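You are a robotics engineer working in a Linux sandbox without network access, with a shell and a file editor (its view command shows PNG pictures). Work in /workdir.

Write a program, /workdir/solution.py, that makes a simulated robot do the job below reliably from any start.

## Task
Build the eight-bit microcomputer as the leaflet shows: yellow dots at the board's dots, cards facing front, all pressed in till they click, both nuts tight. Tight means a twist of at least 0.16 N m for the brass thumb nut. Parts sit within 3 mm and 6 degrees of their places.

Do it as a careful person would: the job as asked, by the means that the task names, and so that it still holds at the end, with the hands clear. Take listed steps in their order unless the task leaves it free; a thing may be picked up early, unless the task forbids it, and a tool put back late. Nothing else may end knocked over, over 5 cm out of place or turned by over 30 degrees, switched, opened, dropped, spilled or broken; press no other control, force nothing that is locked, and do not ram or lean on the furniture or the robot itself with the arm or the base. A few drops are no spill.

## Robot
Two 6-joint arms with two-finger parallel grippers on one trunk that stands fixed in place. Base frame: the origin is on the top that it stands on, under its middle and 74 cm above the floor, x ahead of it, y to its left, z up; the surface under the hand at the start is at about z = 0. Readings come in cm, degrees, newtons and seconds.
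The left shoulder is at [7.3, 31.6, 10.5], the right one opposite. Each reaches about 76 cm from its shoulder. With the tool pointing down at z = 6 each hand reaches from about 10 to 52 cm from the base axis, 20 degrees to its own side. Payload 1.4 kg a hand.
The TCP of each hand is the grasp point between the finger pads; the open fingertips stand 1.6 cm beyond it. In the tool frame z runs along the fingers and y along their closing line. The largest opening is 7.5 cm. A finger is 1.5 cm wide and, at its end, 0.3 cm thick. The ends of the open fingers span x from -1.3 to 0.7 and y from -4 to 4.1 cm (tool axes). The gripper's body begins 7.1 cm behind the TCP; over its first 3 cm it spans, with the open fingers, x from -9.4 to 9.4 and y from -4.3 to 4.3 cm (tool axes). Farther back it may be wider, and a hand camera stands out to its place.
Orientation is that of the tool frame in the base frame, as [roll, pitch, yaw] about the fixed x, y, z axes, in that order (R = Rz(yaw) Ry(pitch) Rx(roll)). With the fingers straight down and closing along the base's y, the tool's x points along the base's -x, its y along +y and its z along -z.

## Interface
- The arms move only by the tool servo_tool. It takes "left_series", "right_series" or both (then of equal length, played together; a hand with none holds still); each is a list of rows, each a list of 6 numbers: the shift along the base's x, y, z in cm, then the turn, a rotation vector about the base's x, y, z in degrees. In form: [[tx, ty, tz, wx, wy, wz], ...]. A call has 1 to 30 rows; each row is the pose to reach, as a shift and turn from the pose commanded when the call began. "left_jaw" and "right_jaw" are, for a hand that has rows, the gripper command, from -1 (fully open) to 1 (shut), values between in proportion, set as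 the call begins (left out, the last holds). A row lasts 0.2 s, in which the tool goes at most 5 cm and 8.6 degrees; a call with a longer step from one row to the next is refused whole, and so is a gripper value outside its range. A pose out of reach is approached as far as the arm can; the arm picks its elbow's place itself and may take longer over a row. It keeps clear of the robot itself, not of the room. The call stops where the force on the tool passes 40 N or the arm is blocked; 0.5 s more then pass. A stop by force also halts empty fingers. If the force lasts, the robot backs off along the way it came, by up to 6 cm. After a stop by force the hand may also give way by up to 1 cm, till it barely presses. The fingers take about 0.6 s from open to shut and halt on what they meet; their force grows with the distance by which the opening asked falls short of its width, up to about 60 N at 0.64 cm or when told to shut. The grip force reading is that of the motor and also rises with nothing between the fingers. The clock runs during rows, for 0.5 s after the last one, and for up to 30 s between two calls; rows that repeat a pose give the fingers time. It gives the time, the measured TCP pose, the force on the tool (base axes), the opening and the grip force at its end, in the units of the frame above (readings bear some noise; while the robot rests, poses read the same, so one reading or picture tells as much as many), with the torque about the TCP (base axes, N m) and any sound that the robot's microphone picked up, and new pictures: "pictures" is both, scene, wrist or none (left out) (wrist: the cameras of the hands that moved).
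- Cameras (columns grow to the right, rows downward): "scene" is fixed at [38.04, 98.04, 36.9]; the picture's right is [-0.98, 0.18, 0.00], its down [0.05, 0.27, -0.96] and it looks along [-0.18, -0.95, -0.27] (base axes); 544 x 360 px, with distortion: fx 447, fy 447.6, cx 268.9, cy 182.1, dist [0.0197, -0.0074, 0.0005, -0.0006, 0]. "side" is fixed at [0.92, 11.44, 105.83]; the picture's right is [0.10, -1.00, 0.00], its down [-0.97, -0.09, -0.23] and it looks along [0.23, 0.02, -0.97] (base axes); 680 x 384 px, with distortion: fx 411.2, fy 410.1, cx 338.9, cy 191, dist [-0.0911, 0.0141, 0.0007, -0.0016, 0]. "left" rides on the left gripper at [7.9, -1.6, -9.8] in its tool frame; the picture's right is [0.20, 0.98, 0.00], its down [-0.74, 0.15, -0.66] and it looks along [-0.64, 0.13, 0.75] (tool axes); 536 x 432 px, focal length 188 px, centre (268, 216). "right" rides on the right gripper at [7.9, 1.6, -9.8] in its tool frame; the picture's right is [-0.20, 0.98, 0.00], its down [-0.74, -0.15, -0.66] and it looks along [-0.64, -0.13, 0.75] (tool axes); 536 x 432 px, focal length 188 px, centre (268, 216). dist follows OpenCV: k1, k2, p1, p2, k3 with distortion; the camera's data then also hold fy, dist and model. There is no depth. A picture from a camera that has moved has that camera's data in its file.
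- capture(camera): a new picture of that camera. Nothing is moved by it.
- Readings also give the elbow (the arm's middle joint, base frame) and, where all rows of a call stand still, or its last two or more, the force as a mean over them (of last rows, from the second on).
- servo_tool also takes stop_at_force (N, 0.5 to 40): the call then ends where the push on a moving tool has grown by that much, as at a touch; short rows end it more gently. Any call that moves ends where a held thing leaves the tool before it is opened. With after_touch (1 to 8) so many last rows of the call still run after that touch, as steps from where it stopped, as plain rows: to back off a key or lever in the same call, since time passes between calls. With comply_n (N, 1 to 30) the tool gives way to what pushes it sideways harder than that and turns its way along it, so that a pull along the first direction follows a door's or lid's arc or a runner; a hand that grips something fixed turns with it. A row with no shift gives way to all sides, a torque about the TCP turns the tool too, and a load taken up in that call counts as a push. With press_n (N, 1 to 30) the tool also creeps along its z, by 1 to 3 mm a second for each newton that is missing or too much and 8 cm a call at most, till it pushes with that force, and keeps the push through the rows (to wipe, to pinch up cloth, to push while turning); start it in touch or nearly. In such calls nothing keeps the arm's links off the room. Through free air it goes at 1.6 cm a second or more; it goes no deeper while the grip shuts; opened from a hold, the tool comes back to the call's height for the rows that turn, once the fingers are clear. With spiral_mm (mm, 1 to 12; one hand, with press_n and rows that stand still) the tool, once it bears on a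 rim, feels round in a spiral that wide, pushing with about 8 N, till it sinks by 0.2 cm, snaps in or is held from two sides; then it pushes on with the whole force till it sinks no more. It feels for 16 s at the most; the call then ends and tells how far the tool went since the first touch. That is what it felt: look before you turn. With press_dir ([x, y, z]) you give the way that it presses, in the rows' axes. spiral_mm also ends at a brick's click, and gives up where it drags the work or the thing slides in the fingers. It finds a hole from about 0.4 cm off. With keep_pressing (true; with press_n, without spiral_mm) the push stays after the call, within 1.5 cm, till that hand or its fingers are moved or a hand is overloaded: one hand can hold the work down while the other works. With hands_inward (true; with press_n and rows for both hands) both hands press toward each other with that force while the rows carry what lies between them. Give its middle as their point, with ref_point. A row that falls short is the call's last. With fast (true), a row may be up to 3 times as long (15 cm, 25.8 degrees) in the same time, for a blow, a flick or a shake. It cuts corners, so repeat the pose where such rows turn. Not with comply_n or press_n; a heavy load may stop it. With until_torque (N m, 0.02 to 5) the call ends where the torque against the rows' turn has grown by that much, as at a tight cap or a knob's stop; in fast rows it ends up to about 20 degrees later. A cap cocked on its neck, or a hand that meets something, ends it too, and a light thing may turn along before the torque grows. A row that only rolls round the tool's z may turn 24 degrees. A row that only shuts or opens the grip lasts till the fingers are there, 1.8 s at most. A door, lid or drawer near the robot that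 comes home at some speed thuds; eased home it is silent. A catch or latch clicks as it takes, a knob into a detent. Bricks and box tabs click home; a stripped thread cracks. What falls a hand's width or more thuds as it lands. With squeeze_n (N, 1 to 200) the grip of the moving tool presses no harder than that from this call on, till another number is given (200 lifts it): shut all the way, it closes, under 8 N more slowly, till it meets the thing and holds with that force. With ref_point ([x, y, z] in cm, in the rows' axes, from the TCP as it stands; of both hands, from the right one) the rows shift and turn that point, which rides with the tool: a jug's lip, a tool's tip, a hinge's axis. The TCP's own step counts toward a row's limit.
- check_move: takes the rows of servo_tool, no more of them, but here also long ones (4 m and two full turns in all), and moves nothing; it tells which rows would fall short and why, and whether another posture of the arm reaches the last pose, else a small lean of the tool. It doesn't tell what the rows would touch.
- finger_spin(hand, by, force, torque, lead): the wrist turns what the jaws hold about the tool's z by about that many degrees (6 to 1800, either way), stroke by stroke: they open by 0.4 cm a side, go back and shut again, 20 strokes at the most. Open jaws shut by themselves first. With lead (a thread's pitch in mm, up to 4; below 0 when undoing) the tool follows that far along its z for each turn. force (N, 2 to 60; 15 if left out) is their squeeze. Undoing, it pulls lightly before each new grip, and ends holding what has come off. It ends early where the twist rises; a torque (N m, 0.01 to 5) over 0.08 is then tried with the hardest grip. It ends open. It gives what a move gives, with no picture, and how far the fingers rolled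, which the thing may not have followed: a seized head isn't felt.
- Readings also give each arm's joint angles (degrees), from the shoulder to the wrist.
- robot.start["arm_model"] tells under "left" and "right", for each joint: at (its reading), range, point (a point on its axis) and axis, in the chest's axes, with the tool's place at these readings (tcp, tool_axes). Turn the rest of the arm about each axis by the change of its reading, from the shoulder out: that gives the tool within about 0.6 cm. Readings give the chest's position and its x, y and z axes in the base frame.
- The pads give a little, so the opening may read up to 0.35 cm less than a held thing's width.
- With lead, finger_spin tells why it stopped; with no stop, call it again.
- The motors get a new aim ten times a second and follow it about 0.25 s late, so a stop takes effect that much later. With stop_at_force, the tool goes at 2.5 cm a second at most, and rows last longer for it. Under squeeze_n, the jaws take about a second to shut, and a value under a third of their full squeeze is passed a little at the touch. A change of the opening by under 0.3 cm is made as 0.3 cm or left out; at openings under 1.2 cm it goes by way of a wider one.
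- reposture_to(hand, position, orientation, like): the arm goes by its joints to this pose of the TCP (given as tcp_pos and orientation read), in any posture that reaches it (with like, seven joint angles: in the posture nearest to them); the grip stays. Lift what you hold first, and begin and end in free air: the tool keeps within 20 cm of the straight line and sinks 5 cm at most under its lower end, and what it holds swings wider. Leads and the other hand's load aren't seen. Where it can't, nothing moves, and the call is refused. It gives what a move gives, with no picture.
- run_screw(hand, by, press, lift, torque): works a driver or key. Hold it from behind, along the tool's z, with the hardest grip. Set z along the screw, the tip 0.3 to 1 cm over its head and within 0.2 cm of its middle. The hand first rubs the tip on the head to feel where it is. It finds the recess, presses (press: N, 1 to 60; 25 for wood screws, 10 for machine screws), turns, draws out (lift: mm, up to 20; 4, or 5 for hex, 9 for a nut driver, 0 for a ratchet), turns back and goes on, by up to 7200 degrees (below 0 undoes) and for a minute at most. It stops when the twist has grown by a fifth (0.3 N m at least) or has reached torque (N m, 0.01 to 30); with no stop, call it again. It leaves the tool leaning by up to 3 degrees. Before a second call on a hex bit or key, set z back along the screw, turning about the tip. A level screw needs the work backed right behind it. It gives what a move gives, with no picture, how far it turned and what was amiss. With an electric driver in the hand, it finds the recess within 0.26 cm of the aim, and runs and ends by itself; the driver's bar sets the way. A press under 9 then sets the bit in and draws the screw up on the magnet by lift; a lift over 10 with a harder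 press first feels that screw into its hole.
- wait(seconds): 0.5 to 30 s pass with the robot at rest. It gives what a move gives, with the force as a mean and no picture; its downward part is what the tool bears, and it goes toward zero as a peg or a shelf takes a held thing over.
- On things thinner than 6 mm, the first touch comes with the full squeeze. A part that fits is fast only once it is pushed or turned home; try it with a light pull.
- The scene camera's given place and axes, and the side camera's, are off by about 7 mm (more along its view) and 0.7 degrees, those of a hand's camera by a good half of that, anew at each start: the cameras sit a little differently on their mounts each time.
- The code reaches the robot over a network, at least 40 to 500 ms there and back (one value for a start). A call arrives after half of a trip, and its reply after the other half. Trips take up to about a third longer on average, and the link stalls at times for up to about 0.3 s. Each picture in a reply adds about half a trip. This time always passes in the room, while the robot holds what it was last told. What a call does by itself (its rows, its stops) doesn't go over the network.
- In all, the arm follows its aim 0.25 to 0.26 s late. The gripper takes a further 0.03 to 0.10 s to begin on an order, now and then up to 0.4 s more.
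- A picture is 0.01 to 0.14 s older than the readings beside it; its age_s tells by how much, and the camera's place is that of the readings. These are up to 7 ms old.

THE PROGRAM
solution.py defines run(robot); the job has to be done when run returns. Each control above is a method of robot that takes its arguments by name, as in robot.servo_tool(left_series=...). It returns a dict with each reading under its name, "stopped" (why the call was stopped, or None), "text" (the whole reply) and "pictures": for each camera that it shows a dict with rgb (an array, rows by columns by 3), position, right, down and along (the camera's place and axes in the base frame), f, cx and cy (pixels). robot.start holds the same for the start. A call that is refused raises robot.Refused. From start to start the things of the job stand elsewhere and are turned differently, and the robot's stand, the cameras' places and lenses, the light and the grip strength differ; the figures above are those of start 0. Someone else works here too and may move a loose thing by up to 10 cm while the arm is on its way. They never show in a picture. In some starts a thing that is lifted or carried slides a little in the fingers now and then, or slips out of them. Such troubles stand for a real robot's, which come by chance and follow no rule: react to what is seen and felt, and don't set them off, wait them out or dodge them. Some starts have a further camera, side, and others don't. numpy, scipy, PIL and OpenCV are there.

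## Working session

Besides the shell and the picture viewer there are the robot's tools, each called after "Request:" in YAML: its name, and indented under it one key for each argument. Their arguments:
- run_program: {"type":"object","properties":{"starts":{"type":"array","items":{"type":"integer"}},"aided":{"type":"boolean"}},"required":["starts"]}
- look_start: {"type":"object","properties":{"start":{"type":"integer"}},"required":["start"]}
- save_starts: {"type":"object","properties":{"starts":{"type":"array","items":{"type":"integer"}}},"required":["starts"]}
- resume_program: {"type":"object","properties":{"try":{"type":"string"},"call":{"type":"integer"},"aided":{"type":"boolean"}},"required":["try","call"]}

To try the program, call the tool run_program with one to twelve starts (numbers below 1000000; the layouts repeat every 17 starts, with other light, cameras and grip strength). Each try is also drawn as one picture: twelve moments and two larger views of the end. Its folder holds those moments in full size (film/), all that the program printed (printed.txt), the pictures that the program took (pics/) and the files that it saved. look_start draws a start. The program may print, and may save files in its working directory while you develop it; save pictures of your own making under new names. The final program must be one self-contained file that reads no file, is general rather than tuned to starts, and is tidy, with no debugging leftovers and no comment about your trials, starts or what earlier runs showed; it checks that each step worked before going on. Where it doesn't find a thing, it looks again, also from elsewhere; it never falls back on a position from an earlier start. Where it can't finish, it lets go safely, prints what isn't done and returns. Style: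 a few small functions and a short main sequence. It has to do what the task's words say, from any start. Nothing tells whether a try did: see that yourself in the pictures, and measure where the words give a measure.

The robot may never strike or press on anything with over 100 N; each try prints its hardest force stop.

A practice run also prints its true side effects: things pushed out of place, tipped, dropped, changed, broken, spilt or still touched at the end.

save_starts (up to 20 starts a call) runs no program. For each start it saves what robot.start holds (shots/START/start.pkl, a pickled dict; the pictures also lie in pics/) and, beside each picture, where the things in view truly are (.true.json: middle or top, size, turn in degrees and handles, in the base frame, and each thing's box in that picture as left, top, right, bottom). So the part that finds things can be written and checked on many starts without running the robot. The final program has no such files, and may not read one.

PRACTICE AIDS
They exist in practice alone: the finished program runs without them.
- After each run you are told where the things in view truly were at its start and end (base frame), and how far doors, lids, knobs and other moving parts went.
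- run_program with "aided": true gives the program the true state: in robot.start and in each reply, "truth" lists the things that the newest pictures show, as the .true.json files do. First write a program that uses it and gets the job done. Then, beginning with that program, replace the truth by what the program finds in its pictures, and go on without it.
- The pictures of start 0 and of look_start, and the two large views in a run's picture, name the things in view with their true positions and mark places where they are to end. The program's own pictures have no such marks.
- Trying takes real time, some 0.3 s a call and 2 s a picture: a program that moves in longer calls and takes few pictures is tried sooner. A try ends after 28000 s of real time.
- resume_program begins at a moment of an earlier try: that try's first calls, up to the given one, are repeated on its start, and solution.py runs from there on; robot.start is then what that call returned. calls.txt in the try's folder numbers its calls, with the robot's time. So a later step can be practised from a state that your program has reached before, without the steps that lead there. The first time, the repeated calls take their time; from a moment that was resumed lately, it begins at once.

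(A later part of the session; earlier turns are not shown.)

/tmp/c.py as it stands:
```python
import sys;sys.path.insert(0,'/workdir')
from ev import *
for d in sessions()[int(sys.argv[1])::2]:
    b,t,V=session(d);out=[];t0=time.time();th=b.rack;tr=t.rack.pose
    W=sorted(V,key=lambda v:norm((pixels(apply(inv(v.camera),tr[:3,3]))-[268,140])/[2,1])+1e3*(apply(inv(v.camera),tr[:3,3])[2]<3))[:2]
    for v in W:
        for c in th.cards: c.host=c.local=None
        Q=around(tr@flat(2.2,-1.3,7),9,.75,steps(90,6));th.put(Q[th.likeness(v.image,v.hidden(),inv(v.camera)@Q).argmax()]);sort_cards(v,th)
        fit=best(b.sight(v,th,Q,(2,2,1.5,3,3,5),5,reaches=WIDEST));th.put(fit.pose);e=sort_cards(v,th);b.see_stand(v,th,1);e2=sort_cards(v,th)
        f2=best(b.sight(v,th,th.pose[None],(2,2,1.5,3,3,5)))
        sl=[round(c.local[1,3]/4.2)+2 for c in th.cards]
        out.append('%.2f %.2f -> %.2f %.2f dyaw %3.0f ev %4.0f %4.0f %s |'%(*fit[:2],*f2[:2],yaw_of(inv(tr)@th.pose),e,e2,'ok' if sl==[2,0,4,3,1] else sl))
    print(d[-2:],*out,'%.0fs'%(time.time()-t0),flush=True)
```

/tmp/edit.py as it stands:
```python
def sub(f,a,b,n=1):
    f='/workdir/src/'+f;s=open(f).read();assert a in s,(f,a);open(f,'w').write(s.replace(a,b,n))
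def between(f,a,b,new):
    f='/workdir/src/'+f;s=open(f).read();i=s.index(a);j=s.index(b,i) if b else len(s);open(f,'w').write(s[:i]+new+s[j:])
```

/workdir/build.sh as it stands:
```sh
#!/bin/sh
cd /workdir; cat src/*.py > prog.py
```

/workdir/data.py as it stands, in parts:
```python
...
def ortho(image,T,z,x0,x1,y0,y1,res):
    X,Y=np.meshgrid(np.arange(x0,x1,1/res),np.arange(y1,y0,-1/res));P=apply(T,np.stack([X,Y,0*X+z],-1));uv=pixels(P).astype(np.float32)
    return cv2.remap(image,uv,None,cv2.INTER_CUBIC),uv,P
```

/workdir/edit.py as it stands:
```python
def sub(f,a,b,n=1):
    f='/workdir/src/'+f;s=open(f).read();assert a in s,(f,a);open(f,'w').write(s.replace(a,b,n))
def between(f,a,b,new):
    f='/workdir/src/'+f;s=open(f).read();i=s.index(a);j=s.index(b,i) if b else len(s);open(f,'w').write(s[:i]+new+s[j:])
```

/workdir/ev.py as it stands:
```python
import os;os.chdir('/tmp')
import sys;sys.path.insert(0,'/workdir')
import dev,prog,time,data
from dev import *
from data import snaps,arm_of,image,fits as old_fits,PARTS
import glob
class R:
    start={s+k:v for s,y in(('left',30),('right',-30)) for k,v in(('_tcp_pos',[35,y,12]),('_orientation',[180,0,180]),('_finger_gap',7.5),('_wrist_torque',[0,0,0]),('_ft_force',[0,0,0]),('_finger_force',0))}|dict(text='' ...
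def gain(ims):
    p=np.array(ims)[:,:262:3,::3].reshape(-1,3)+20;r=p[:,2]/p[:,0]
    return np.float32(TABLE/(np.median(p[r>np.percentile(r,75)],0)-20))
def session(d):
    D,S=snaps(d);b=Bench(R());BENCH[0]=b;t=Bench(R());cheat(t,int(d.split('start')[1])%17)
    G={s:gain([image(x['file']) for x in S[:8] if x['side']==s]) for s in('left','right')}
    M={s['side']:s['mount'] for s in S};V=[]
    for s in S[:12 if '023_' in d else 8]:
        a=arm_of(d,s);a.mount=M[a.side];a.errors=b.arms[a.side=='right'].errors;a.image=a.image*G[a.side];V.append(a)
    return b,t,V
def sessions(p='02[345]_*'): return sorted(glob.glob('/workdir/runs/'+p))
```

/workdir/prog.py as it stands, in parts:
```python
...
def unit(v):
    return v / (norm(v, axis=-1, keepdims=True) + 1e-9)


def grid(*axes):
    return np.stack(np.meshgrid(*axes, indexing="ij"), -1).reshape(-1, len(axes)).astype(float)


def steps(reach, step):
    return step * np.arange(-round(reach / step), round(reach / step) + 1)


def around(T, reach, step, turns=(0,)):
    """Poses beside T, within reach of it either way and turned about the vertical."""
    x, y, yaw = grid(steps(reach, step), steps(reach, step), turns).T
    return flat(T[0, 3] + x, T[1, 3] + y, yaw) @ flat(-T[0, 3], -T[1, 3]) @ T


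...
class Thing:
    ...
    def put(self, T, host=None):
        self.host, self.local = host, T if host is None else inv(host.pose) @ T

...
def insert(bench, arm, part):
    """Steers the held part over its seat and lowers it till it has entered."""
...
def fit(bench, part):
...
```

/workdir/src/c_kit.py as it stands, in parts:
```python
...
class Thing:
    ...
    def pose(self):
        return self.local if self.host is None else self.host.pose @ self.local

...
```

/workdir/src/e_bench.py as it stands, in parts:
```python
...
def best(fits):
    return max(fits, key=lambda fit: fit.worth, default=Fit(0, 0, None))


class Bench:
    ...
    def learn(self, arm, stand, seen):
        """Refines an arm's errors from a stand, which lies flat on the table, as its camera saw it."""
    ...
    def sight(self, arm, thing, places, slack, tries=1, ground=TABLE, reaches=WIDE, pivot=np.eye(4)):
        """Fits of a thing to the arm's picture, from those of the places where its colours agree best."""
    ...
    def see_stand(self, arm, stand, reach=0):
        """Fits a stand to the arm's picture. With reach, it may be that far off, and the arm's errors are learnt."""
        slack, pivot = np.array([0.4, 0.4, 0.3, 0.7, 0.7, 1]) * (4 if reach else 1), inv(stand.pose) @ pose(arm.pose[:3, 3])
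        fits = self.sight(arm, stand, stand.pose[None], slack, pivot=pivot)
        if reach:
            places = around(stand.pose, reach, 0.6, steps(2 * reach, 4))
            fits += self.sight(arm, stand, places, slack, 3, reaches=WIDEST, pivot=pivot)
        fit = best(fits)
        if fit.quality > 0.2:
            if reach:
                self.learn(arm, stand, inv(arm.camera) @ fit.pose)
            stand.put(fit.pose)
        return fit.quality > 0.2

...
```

```bash
cd /workdir; python - <<'E'
from edit import *
sub('e_bench.py','''            if reach:
                self.learn(arm, stand, inv(arm.camera) @ fit.pose)
            stand.put(fit.pose)
''','''            seen = inv(arm.camera) @ fit.pose
            if reach:
                self.learn(arm, stand, seen)
            stand.put(arm.camera @ seen)
''')
E
./build.sh; export OMP_NUM_THREADS=1; (python /tmp/c.py 0 & python /tmp/c.py 1; wait) | cut -c1-150
```

```text
17 0.21 0.28 -> 0.24 0.34 dyaw  -2 ev  125  126 ok | 0.27 0.35 -> 0.27 0.35 dyaw  -2 ev   85   85 ok | 5s
19 0.25 0.39 -> 0.25 0.39 dyaw  -2 ev   10   10 ok | 0.28 0.46 -> 0.28 0.46 dyaw   0 ev   60   60 ok | 5s
20 0.28 0.35 -> 0.28 0.35 dyaw  -4 ev   95   95 ok | 0.22 0.30 -> 0.22 0.30 dyaw  -2 ev   35   35 ok | 5s
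22 0.25 0.29 -> 0.29 0.39 dyaw  -4 ev   75   78 ok | 0.30 0.31 -> 0.30 0.31 dyaw  -4 ev   36   36 ok | 5s
23 0.24 0.42 -> 0.24 0.42 dyaw  -2 ev  103  103 ok | 0.29 0.44 -> 0.29 0.44 dyaw  -1 ev   52   52 ok | 5s
24 0.27 0.50 -> 0.27 0.50 dyaw   4 ev   95   95 ok | 0.29 0.46 -> 0.29 0.46 dyaw   0 ev   22   22 ok | 5s
25 0.32 0.42 -> 0.32 0.42 dyaw  -2 ev   99   98 ok | 0.26 0.34 -> 0.26 0.34 dyaw  -1 ev   64   64 ok | 5s
26 0.28 0.43 -> 0.28 0.43 dyaw   2 ev   -1   -1 ok | 0.26 0.39 -> 0.26 0.39 dyaw   1 ev   51   51 ok | 5s
29 0.31 0.48 -> 0.31 0.48 dyaw  -2 ev    8    8 ok | 0.28 0.43 -> 0.30 0.49 dyaw  -1 ev    8    8 ok | 5s
30 0.31 0.43 -> 0.31 0.42 dyaw  -2 ev  104  104 ok | 0.28 0.42 -> 0.28 0.42 dyaw  -1 ev   -4   -4 ok | 5s
35 0.24 0.33 -> 0.23 0.33 dyaw   0 ev   16   16 ok | 0.19 0.27 -> 0.19 0.27 dyaw  -0 ev   58   58 ok | 4s
34 0.22 0.24 -> 0.27 0.42 dyaw  -2 ev   76   85 ok | 0.27 0.49 -> 0.27 0.49 dyaw  -0 ev   92   92 ok | 5s
37 0.22 0.42 -> 0.23 0.47 dyaw  -3 ev   41   35 ok | 0.10 0.15 -> 0.11 0.15 dyaw -85 ev    0    0 [0, 3, 2, 1, 4] | 4s
36 0.30 0.42 -> 0.30 0.42 dyaw  -1 ev   61   61 ok | 0.27 0.35 -> 0.27 0.35 dyaw   0 ev   86   86 ok | 4s
39 0.24 0.40 -> 0.24 0.40 dyaw  -4 ev   42   42 ok | 0.26 0.46 -> 0.26 0.46 dyaw  -1 ev    0    0 ok | 4s
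38 0.25 0.43 -> 0.27 0.51 dyaw   2 ev   29   27 ok | 0.24 0.45 -> 0.25 0.49 dyaw  -0 ev   46   50 ok | 4s
52 0.21 0.27 -> 0.21 0.27 dyaw   1 ev   19   19 ok | 0.19 0.24 -> 0.19 0.25 dyaw   0 ev   56   56 ok | 4s
51 0.24 0.29 -> 0.29 0.42 dyaw  -2 ev   83   82 ok | 0.26 0.46 -> 0.26 0.46 dyaw  -0 ev   76   75 ok | 5s
54 0.25 0.42 -> 0.25 0.42 dyaw  -3 ev   39   39 ok | 0.07 0.11 -> 0.07 0.13 dyaw  87 ev    0    0 [3, 2, 1, 4, 0] | 4s
53 0.29 0.48 -> 0.29 0.48 dyaw  -1 ev   73   73 ok | 0.21 0.34 -> 0.21 0.34 dyaw  10 ev   93   93 [3, 1, 0, 4, 2] | 5s
```

```bash
cd /workdir; cat > /tmp/c.py <<'E'
import sys;sys.path.insert(0,'/workdir')
from ev import *
rows=[];ims=[]
for d in sessions('023_*'):
    b,t,V=session(d);th=b.rack;tr=t.rack.pose
    for v in V[8:10]:
        for c,k in zip(th.cards,[2,0,4,3,1]): c.host,c.local=th,th.slots[k]
        fit=best(b.sight(v,th,around(tr,4,.75,steps(12,6)),(2,2,1.5,3,3,5),3,reaches=WIDEST));th.put(fit.pose)
        for c in th.cards[:2]+th.cards[3:4]:
            T=inv(v.camera)@c.pose;eye=unit(inv(T)[:3,3]-[0,0,4])
            if abs(eye[1])<.15: continue
            im,uv,_=data.ortho(v.image,T@pose([0,.2*np.sign(eye[1]),0],[90,0,0]),0,-5,5,1.5,6.5,12)
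            im=np.clip(im[...,::-1]*1.4,0,255).astype(np.uint8).copy();cv2.putText(im,'%.2f'%eye[1],(2,56),0,.35,(255,255,0))
            for x,z in grid([-2.9,2.9],[3.8,5.6]): cv2.circle(im,(int((x+5)*12),int((6.5-z)*12)),1,(0,255,0),-1)
            ims.append(im)
while len(ims)%10: ims.append(ims[0]*0)
cv2.imwrite('/workdir/v/m.jpg',cv2.resize(np.vstack([np.hstack(ims[i:i+10]) for i in range(0,len(ims),10)]),None,fx=1.4,fy=1.4),[1,90])
E
python /tmp/c.py
```

```text
(no output)
```

View /workdir/v/m.jpg

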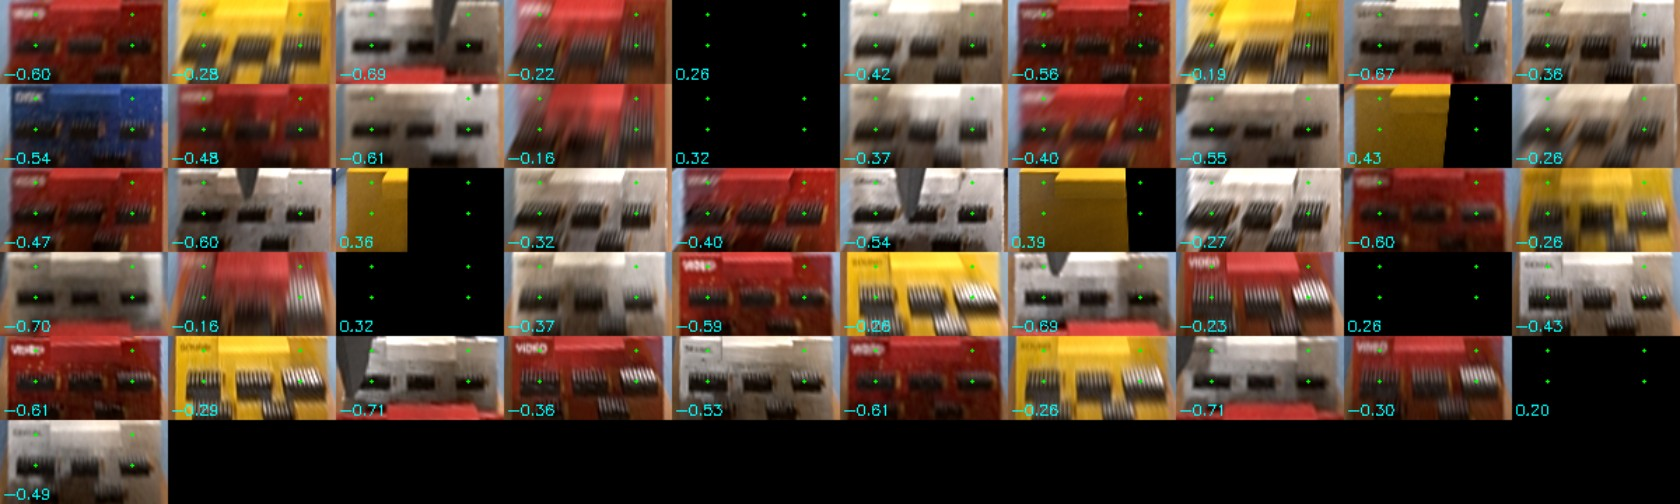

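```bash
cd /workdir && cat build.sh && wc -l src/*.py && cat src/a_geo.py src/b_vision.py
```

```text
resume: call number = prefix calls + own calls (see calls.txt; _n is one more than own calls). Board moved 6.5cm was NOT flagged as side effect. After force stop cmd = measured pose.
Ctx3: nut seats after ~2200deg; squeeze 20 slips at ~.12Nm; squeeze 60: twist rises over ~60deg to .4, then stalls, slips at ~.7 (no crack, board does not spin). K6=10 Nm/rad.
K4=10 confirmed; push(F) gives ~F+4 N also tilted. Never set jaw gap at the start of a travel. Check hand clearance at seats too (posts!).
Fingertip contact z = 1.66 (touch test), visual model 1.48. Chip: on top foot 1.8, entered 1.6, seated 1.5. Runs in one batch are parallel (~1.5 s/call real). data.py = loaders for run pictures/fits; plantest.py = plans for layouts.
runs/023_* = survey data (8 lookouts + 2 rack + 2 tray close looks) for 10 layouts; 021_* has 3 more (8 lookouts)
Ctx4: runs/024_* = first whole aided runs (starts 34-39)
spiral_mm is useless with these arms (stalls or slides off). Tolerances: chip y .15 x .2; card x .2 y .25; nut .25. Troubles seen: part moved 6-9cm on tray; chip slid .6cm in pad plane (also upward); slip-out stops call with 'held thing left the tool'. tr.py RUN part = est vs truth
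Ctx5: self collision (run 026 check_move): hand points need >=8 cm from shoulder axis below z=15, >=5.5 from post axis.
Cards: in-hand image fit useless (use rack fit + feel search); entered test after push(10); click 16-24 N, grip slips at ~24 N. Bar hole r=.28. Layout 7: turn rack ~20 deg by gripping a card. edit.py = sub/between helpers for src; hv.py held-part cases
#!/bin/sh
cd /workdir; cat src/*.py > prog.py
   91 src/a_geo.py
  166 src/b_vision.py
  136 src/c_kit.py
  207 src/d_arm.py
  158 src/e_bench.py
   72 src/f_survey.py
  260 src/g_skills.py
 1090 total
"""Builds the eight-bit microcomputer: seven chips, five cards, the hold-down bar and two nuts.

The arms' readings are too coarse for the fits, so each hand's camera matches solid models of the
kit to its pictures and steers the held part against the board in the same picture.
Lengths are in cm, angles in degrees, forces in N; poses are 4 x 4 matrices.
"""
from collections import namedtuple
from copy import copy

import cv2
import numpy as np
from numpy.linalg import inv, norm
from scipy.optimize import linear_sum_assignment
from scipy.spatial.transform import Rotation


class Setback(Exception):
    """A step did not work out."""


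# ---------------------------------------------------------------- poses and solids

def pose(shift=(0, 0, 0), turn=(0, 0, 0)):
    T = np.eye(4)
    T[:3, :3] = cv2.Rodrigues(np.radians(np.array(turn, float)))[0]
    T[:3, 3] = shift
    return T


def flat(x, y, yaw=0, z=0):
    """A pose, or an array of poses, turned about the vertical."""
    x, y, c, s, z, one = np.broadcast_arrays(x, y, np.cos(np.radians(yaw)), np.sin(np.radians(yaw)), z, 1.0)
    nil = 0 * one
    return np.stack([c, -s, nil, x, s, c, nil, y, nil, nil, one, z, nil, nil, nil, one], -1).reshape(*x.shape, 4, 4)


def up(height):
    return pose([0, 0, height])


def split(T):
    """Shift and rotation vector of a pose."""
    return np.r_[T[:3, 3], Rotation.from_matrix(T[:3, :3]).as_rotvec(degrees=True)]


def yaw_of(T):
    return np.degrees(np.arctan2(T[1, 0], T[0, 0]))


def apply(T, points):
    return np.asarray(points, float) @ T[:3, :3].T + T[:3, 3]


def unit(v):
    return v / (norm(v, axis=-1, keepdims=True) + 1e-9)


def grid(*axes):
    return np.stack(np.meshgrid(*axes, indexing="ij"), -1).reshape(-1, len(axes)).astype(float)


def steps(reach, step):
    return step * np.arange(-round(reach / step), round(reach / step) + 1)


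def around(T, reach, step, turns=(0,)):
    """Poses beside T, within reach of it either way and turned about the vertical."""
    x, y, yaw = grid(steps(reach, step), steps(reach, step), turns).T
    return flat(T[0, 3] + x, T[1, 3] + y, yaw) @ flat(-T[0, 3], -T[1, 3]) @ T


def prism(ring, low, high, colour):
    """A convex solid: its lower ring of corners, its upper one and its colour."""
    return np.c_[ring, np.full(len(ring), low)], np.c_[ring, np.full(len(ring), high)], colour


def box(x, y, length, width, low, high, colour=(0, 0, 0)):
    ring = np.array([[-1, -1], [1, -1], [1, 1], [-1, 1]]) * [length / 2, width / 2]
    return prism(ring + [x, y], low, high, colour)


def disc(x, y, radius, low, high, colour, sides=10, twist=0):
    angle = np.radians(np.arange(sides) * 360 / sides + twist)
    ring = np.c_[np.cos(angle), np.sin(angle)] * radius * (1 + 3.3 / sides ** 2)
    return prism(ring + [x, y], low, high, colour)


def moved(solids, T):
    return [(apply(T, low), apply(T, high), colour) for low, high, colour in solids]


# ---------------------------------------------------------------- matching models to pictures

FOCAL, CENTRE, FREE_ROWS = 187.5, np.array([268.0, 216.0]), 262
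TABLE, SHADE = (115, 135, 155), 0.7
SILVER = (155, 145, 137)  # mirrors the room, so it may look lighter or darker than what is beside it
NARROW = (3, 2, 2, 1.5, 1, 1)
WIDE = (8, 6, 4, 4, 3) + NARROW
WIDEST = (14, 12, 10) + WIDE


def pixels(points):
    return points[..., :2] / np.maximum(points[..., 2:], 0.5) * FOCAL + CENTRE


def sample(image, uv):
    return cv2.remap(image, uv.astype(np.float32), None, cv2.INTER_LINEAR, borderMode=cv2.BORDER_REPLICATE)


class Model:
    """Convex solids with points along their edges, among other solids that hide them or lie behind."""

    def __init__(self, solids, step, others=()):
        planes, self.first, rows, self.own = [], [], [], len(solids)
        solids = [*solids, *others]
        for k, (low, high, _) in enumerate(solids):
            low2, high2 = np.roll(low, -1, 0), np.roll(high, -1, 0)
            top = unit(np.cross(low[1] - low[0], low[2] - low[1]))
            side = unit(np.cross(low2 - low, high - low))
            self.first.append(len(planes))
            planes += [np.r_[n, n @ p] for n, p in zip([top, -top, *side], [high[0], low[0], *low])]
            for i in range(len(low) if k < self.own else 0):
                for a, b, *faces in ((high[i], high2[i], top, side[i]), (low[i], low2[i], -top, side[i]),
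                                     (low[i], high[i], side[i - 1], side[i])):
                    count = max(1, int(norm(b - a) / step)) if norm(b - a) > 0.06 else 0
                    rows += [np.r_[a + (b - a) * (j + 1) / (count + 1), unit(b - a), faces[0], faces[1], k]
                             for j in range(count)]
        rows = np.array(rows)
        self.points, self.tangents, self.face1, self.face2 = np.split(rows[:, :12], 4, 1)
        self.owner, self.planes = rows[:, 12].astype(int), np.array(planes)
        self.colours = np.array([colour for _, _, colour in solids], float)

    def cast(self, eye, rays):
        """The solid that each ray meets first, and how far along it."""
        slope = rays @ self.planes[:, :3].T
        slope[np.abs(slope) < 1e-9] = 1e-9
        t = (self.planes[:, 3] - self.planes[:, :3] @ eye) / slope
        near = np.maximum.reduceat(np.where(slope < 0, t, -1e9), self.first, 1)
        far = np.minimum.reduceat(np.where(slope > 0, t, 1e9), self.first, 1)
        near[(near > far) | (near < 0)] = np.inf
        return near.argmin(1), near.min(1)

    def edges(self, T, hidden):
        """The edge points in view, the way outward at each, and the step in colour across it."""
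        eye, seen = inv(T)[:3, 3], apply(T, self.points)
        rays, uv = self.points - eye, pixels(seen)
        front1, front2 = (self.face1 * rays).sum(1) < 0, (self.face2 * rays).sum(1) < 0
        fold = front1 & front2 & (self.face1[:, 2] > 0.9)
        i = np.flatnonzero(((front1 != front2) | fold) & (seen[:, 2] > 3) & (np.abs(uv - CENTRE) < CENTRE - 3).all(1)
                           & (sample(hidden, uv[None])[0] == 0))
        out = unit(np.cross(rays[i], self.tangents[i]))
        out *= np.sign((out * (self.face2[i] + np.where(fold[i, None], -1, 1) * self.face1[i])).sum(1))[:, None]
        pixel = out * seen[i, 2:] / FOCAL
        inner, depth = self.cast(eye, rays[i] - 0.1 * pixel)
        outer, behind = self.cast(eye, rays[i] + 0.7 * pixel)
        own = self.colours[self.owner[i]] * np.where(front1[i] & (self.face1[i, 2] > 0.9), 1, SHADE)[:, None]
        beyond = np.where(np.isfinite(behind)[:, None], self.colours[outer], TABLE)
        step = own - np.where(fold[i, None], SHADE * own, beyond)
        shiny = (self.colours[self.owner[i]] == SILVER).all(1) | (beyond == SILVER).all(1)
        keep = (inner == self.owner[i]) & np.isfinite(depth) & (behind > 0.97) & ((norm(step, axis=1) > 25) | shiny)
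        return self.points[i[keep]], out[keep], (unit(step) * ~shiny[:, None])[keep]


def nearest_edges(image, T, points, out, step, reach):
    """Where the picture shows each edge point, the edge's normal there, and how plain it is."""
    seen = apply(T, points)
    uv = pixels(seen)
    across = unit(np.cross(seen, np.cross(out @ T[:3, :3].T, seen)))
    along = unit(pixels(seen + 0.01 * np.cross(unit(seen), across)) - uv)
    normal = along[:, ::-1] * [1, -1]
    normal *= np.sign((normal * (pixels(seen + 0.01 * across) - uv)).sum(1))[:, None]
    s = np.arange(-2 * reach - 2, 2 * reach + 2.1, 0.5)
    line = uv[:, None] + s[None, :, None] * normal[:, None]
    profile = sum(sample(image, line + k * along[:, None]) for k in (-1, 0, 1)) / 3
    change = (profile[:, :-2] - profile[:, 2:]) * 140 / (40 + profile.mean((1, 2)))[:, None, None]
    slope = np.where(step.any(1)[:, None], (change * step[:, None]).sum(2), norm(change, axis=2) - 2)
    slope, s = (slope[:, :-2] + 2 * slope[:, 1:-1] + slope[:, 2:]) / 4, s[2:-2]
    peak = (slope[:, 1:-1] >= slope[:, :-2]) & (slope[:, 1:-1] > slope[:, 2:])
    score = peak * np.sqrt(np.clip(slope[:, 1:-1], 0, 60)) * np.exp(-0.5 * (s[1:-1] / reach) ** 2)
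    best = score.argmax(1) + 1
    left, middle, right = (slope[np.arange(len(best)), best + k] for k in (-1, 0, 1))
    shift = s[best] + 0.25 * np.clip((left - right) / np.minimum(left - 2 * middle + right, -1e-6), -1, 1)
    return uv + shift[:, None] * normal, normal, np.clip((middle - 4) / 16, 0, 1) * (score.max(1) > 0)


def track(image, hidden, model, start, slack, reaches, pivot=np.eye(4)):
    """The model's pose before the camera and the share of its edges that fit.

    It may leave start by about slack: shifts and turns in the axes of pivot, a frame on the model.
    """
    T, prior = start, np.diag(1 / np.array(slack, float) ** 2)
    for k, reach in enumerate(reaches):
        if k in (0, len(reaches) // 2, len(reaches) - 1):
            points, out, step = model.edges(T, hidden)
            if len(points) < 12:
                return start, 0
        uv, normal, plain = nearest_edges(image, T, points, out, step, reach)
        for _ in range(4):
            seen = apply(T, points)
            miss = ((uv - pixels(seen)) * normal).sum(1)
            weight = plain / (1 + (miss / (0.45 * reach)) ** 2) ** 2
            pull = np.c_[normal, -(normal * seen[:, :2]).sum(1) / seen[:, 2]] * FOCAL / seen[:, 2:] @ (T @ pivot)[:3, :3]
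            J = np.c_[pull, np.radians(np.cross(apply(inv(pivot), points), pull))]
            change = np.linalg.solve(J.T @ (J * weight[:, None]) + prior,
                                     J.T @ (weight * miss) - prior @ split(inv(start @ pivot) @ T @ pivot))
            T = T @ pivot @ pose(change[:3], change[3:]) @ inv(pivot)
    return T, weight.mean()


def tones(colours):
    """Red and blue against green, and brightness, as logarithms."""
    return np.log(np.asarray(colours, np.float32) + 12) @ np.float32([[1, 0, 1 / 3], [-1, -1, 1 / 3], [0, 1, 1 / 3]])


def swatches(solids, grain, ground=None):
    """Points on the solids' tops, grouped by colour, and on the ground around them, grouped by side.

    Gives the points, their tones, their shares in each group and the groups' weights.
    """
    solids = [solid for solid in solids if np.ptp(solid[0][:, :2], axis=0).min() > 1.5 * grain]
    model, half = Model(solids, 99), np.abs(np.vstack([low for low, _, _ in solids])).max(0)[:2]
    xy = grid(*(grain * np.arange(-n, n + 1) for n in (half + 3.5 * grain) // grain))
    solid, depth = model.cast(np.array([0, 0, 999]), np.c_[xy, np.full(len(xy), -999)])
    hit, beyond = np.isfinite(depth), np.c_[xy - half, -xy - half]
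    points = np.c_[xy, 999 * (1 - np.where(hit, depth, np.median(depth[hit])))]
    colours = np.where(hit[:, None], model.colours[solid], ground or 0)
    inner = [hit & (colours == colour).all(1) for colour in np.unique(colours[hit], axis=0)]
    outer = [(beyond[:, k] > 1.3 * grain) & ((beyond > 0).sum(1) == 1) for k in range(4 if ground else 0)]
    groups = [np.random.default_rng(0).permutation(np.flatnonzero(group))[:2 + int(group.sum() ** 0.5)] for group in inner + outer]
    weights = np.array([1 / len(inner)] * len(inner) + [0.2] * len(outer))
    order, sizes = np.concatenate(groups), np.array([len(group) for group in groups])
    return points[order], tones(colours[order]), np.repeat(np.diag(1 / sizes), sizes, 0), weights / weights.sum()


def likeness(image, hidden, sample_set, poses):
    """How well the picture's colours agree with swatches at each of these poses before the camera, up to 1."""
    points, wanted, shares, weights = sample_set
    picture, scores = np.dstack([tones(image), 1 - np.float32(hidden)]), [[]]
    picture[[0, -1], :, 3] = picture[:, [0, -1], 3] = 0
    shiny = norm(wanted - tones(SILVER), axis=1) < 0.001
    spread = np.float32(np.c_[0.06 + 0.3 * np.abs(wanted[:, :2] - [0.07, -0.09]), 0.3 + 0.4 * shiny])
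    for T in np.split(np.float32(poses), range(3000, len(poses), 3000)) if len(poses) else []:
        found = sample(picture, pixels(points.astype(np.float32) @ T[:, :3, :3].transpose(0, 2, 1) + T[:, None, :3, 3]))
        miss, seen = found[..., :3] - wanted, found[..., 3]
        miss[..., 2] -= 0.7 * ((miss[..., 2] * seen).sum(1) / (seen.sum(1) + 1e-3))[:, None]
        agreement = seen / (1 + ((miss / spread) ** 2).sum(2) / 3) ** 2 + 0.2 * (1 - seen)
        scores.append(np.exp(np.log(0.02 + agreement @ shares) @ weights))
    return np.concatenate(scores)


def promising(scores, marks, count, apart):
    """The indices of the best scores, no two of which have their marks within that distance."""
    scores, chosen = scores.copy(), []
    while len(chosen) < count and scores.max(initial=0) > 0:
        chosen.append(scores.argmax())
        scores[norm(marks - marks[chosen[-1]], axis=1) < apart] = 0
    return chosen
```

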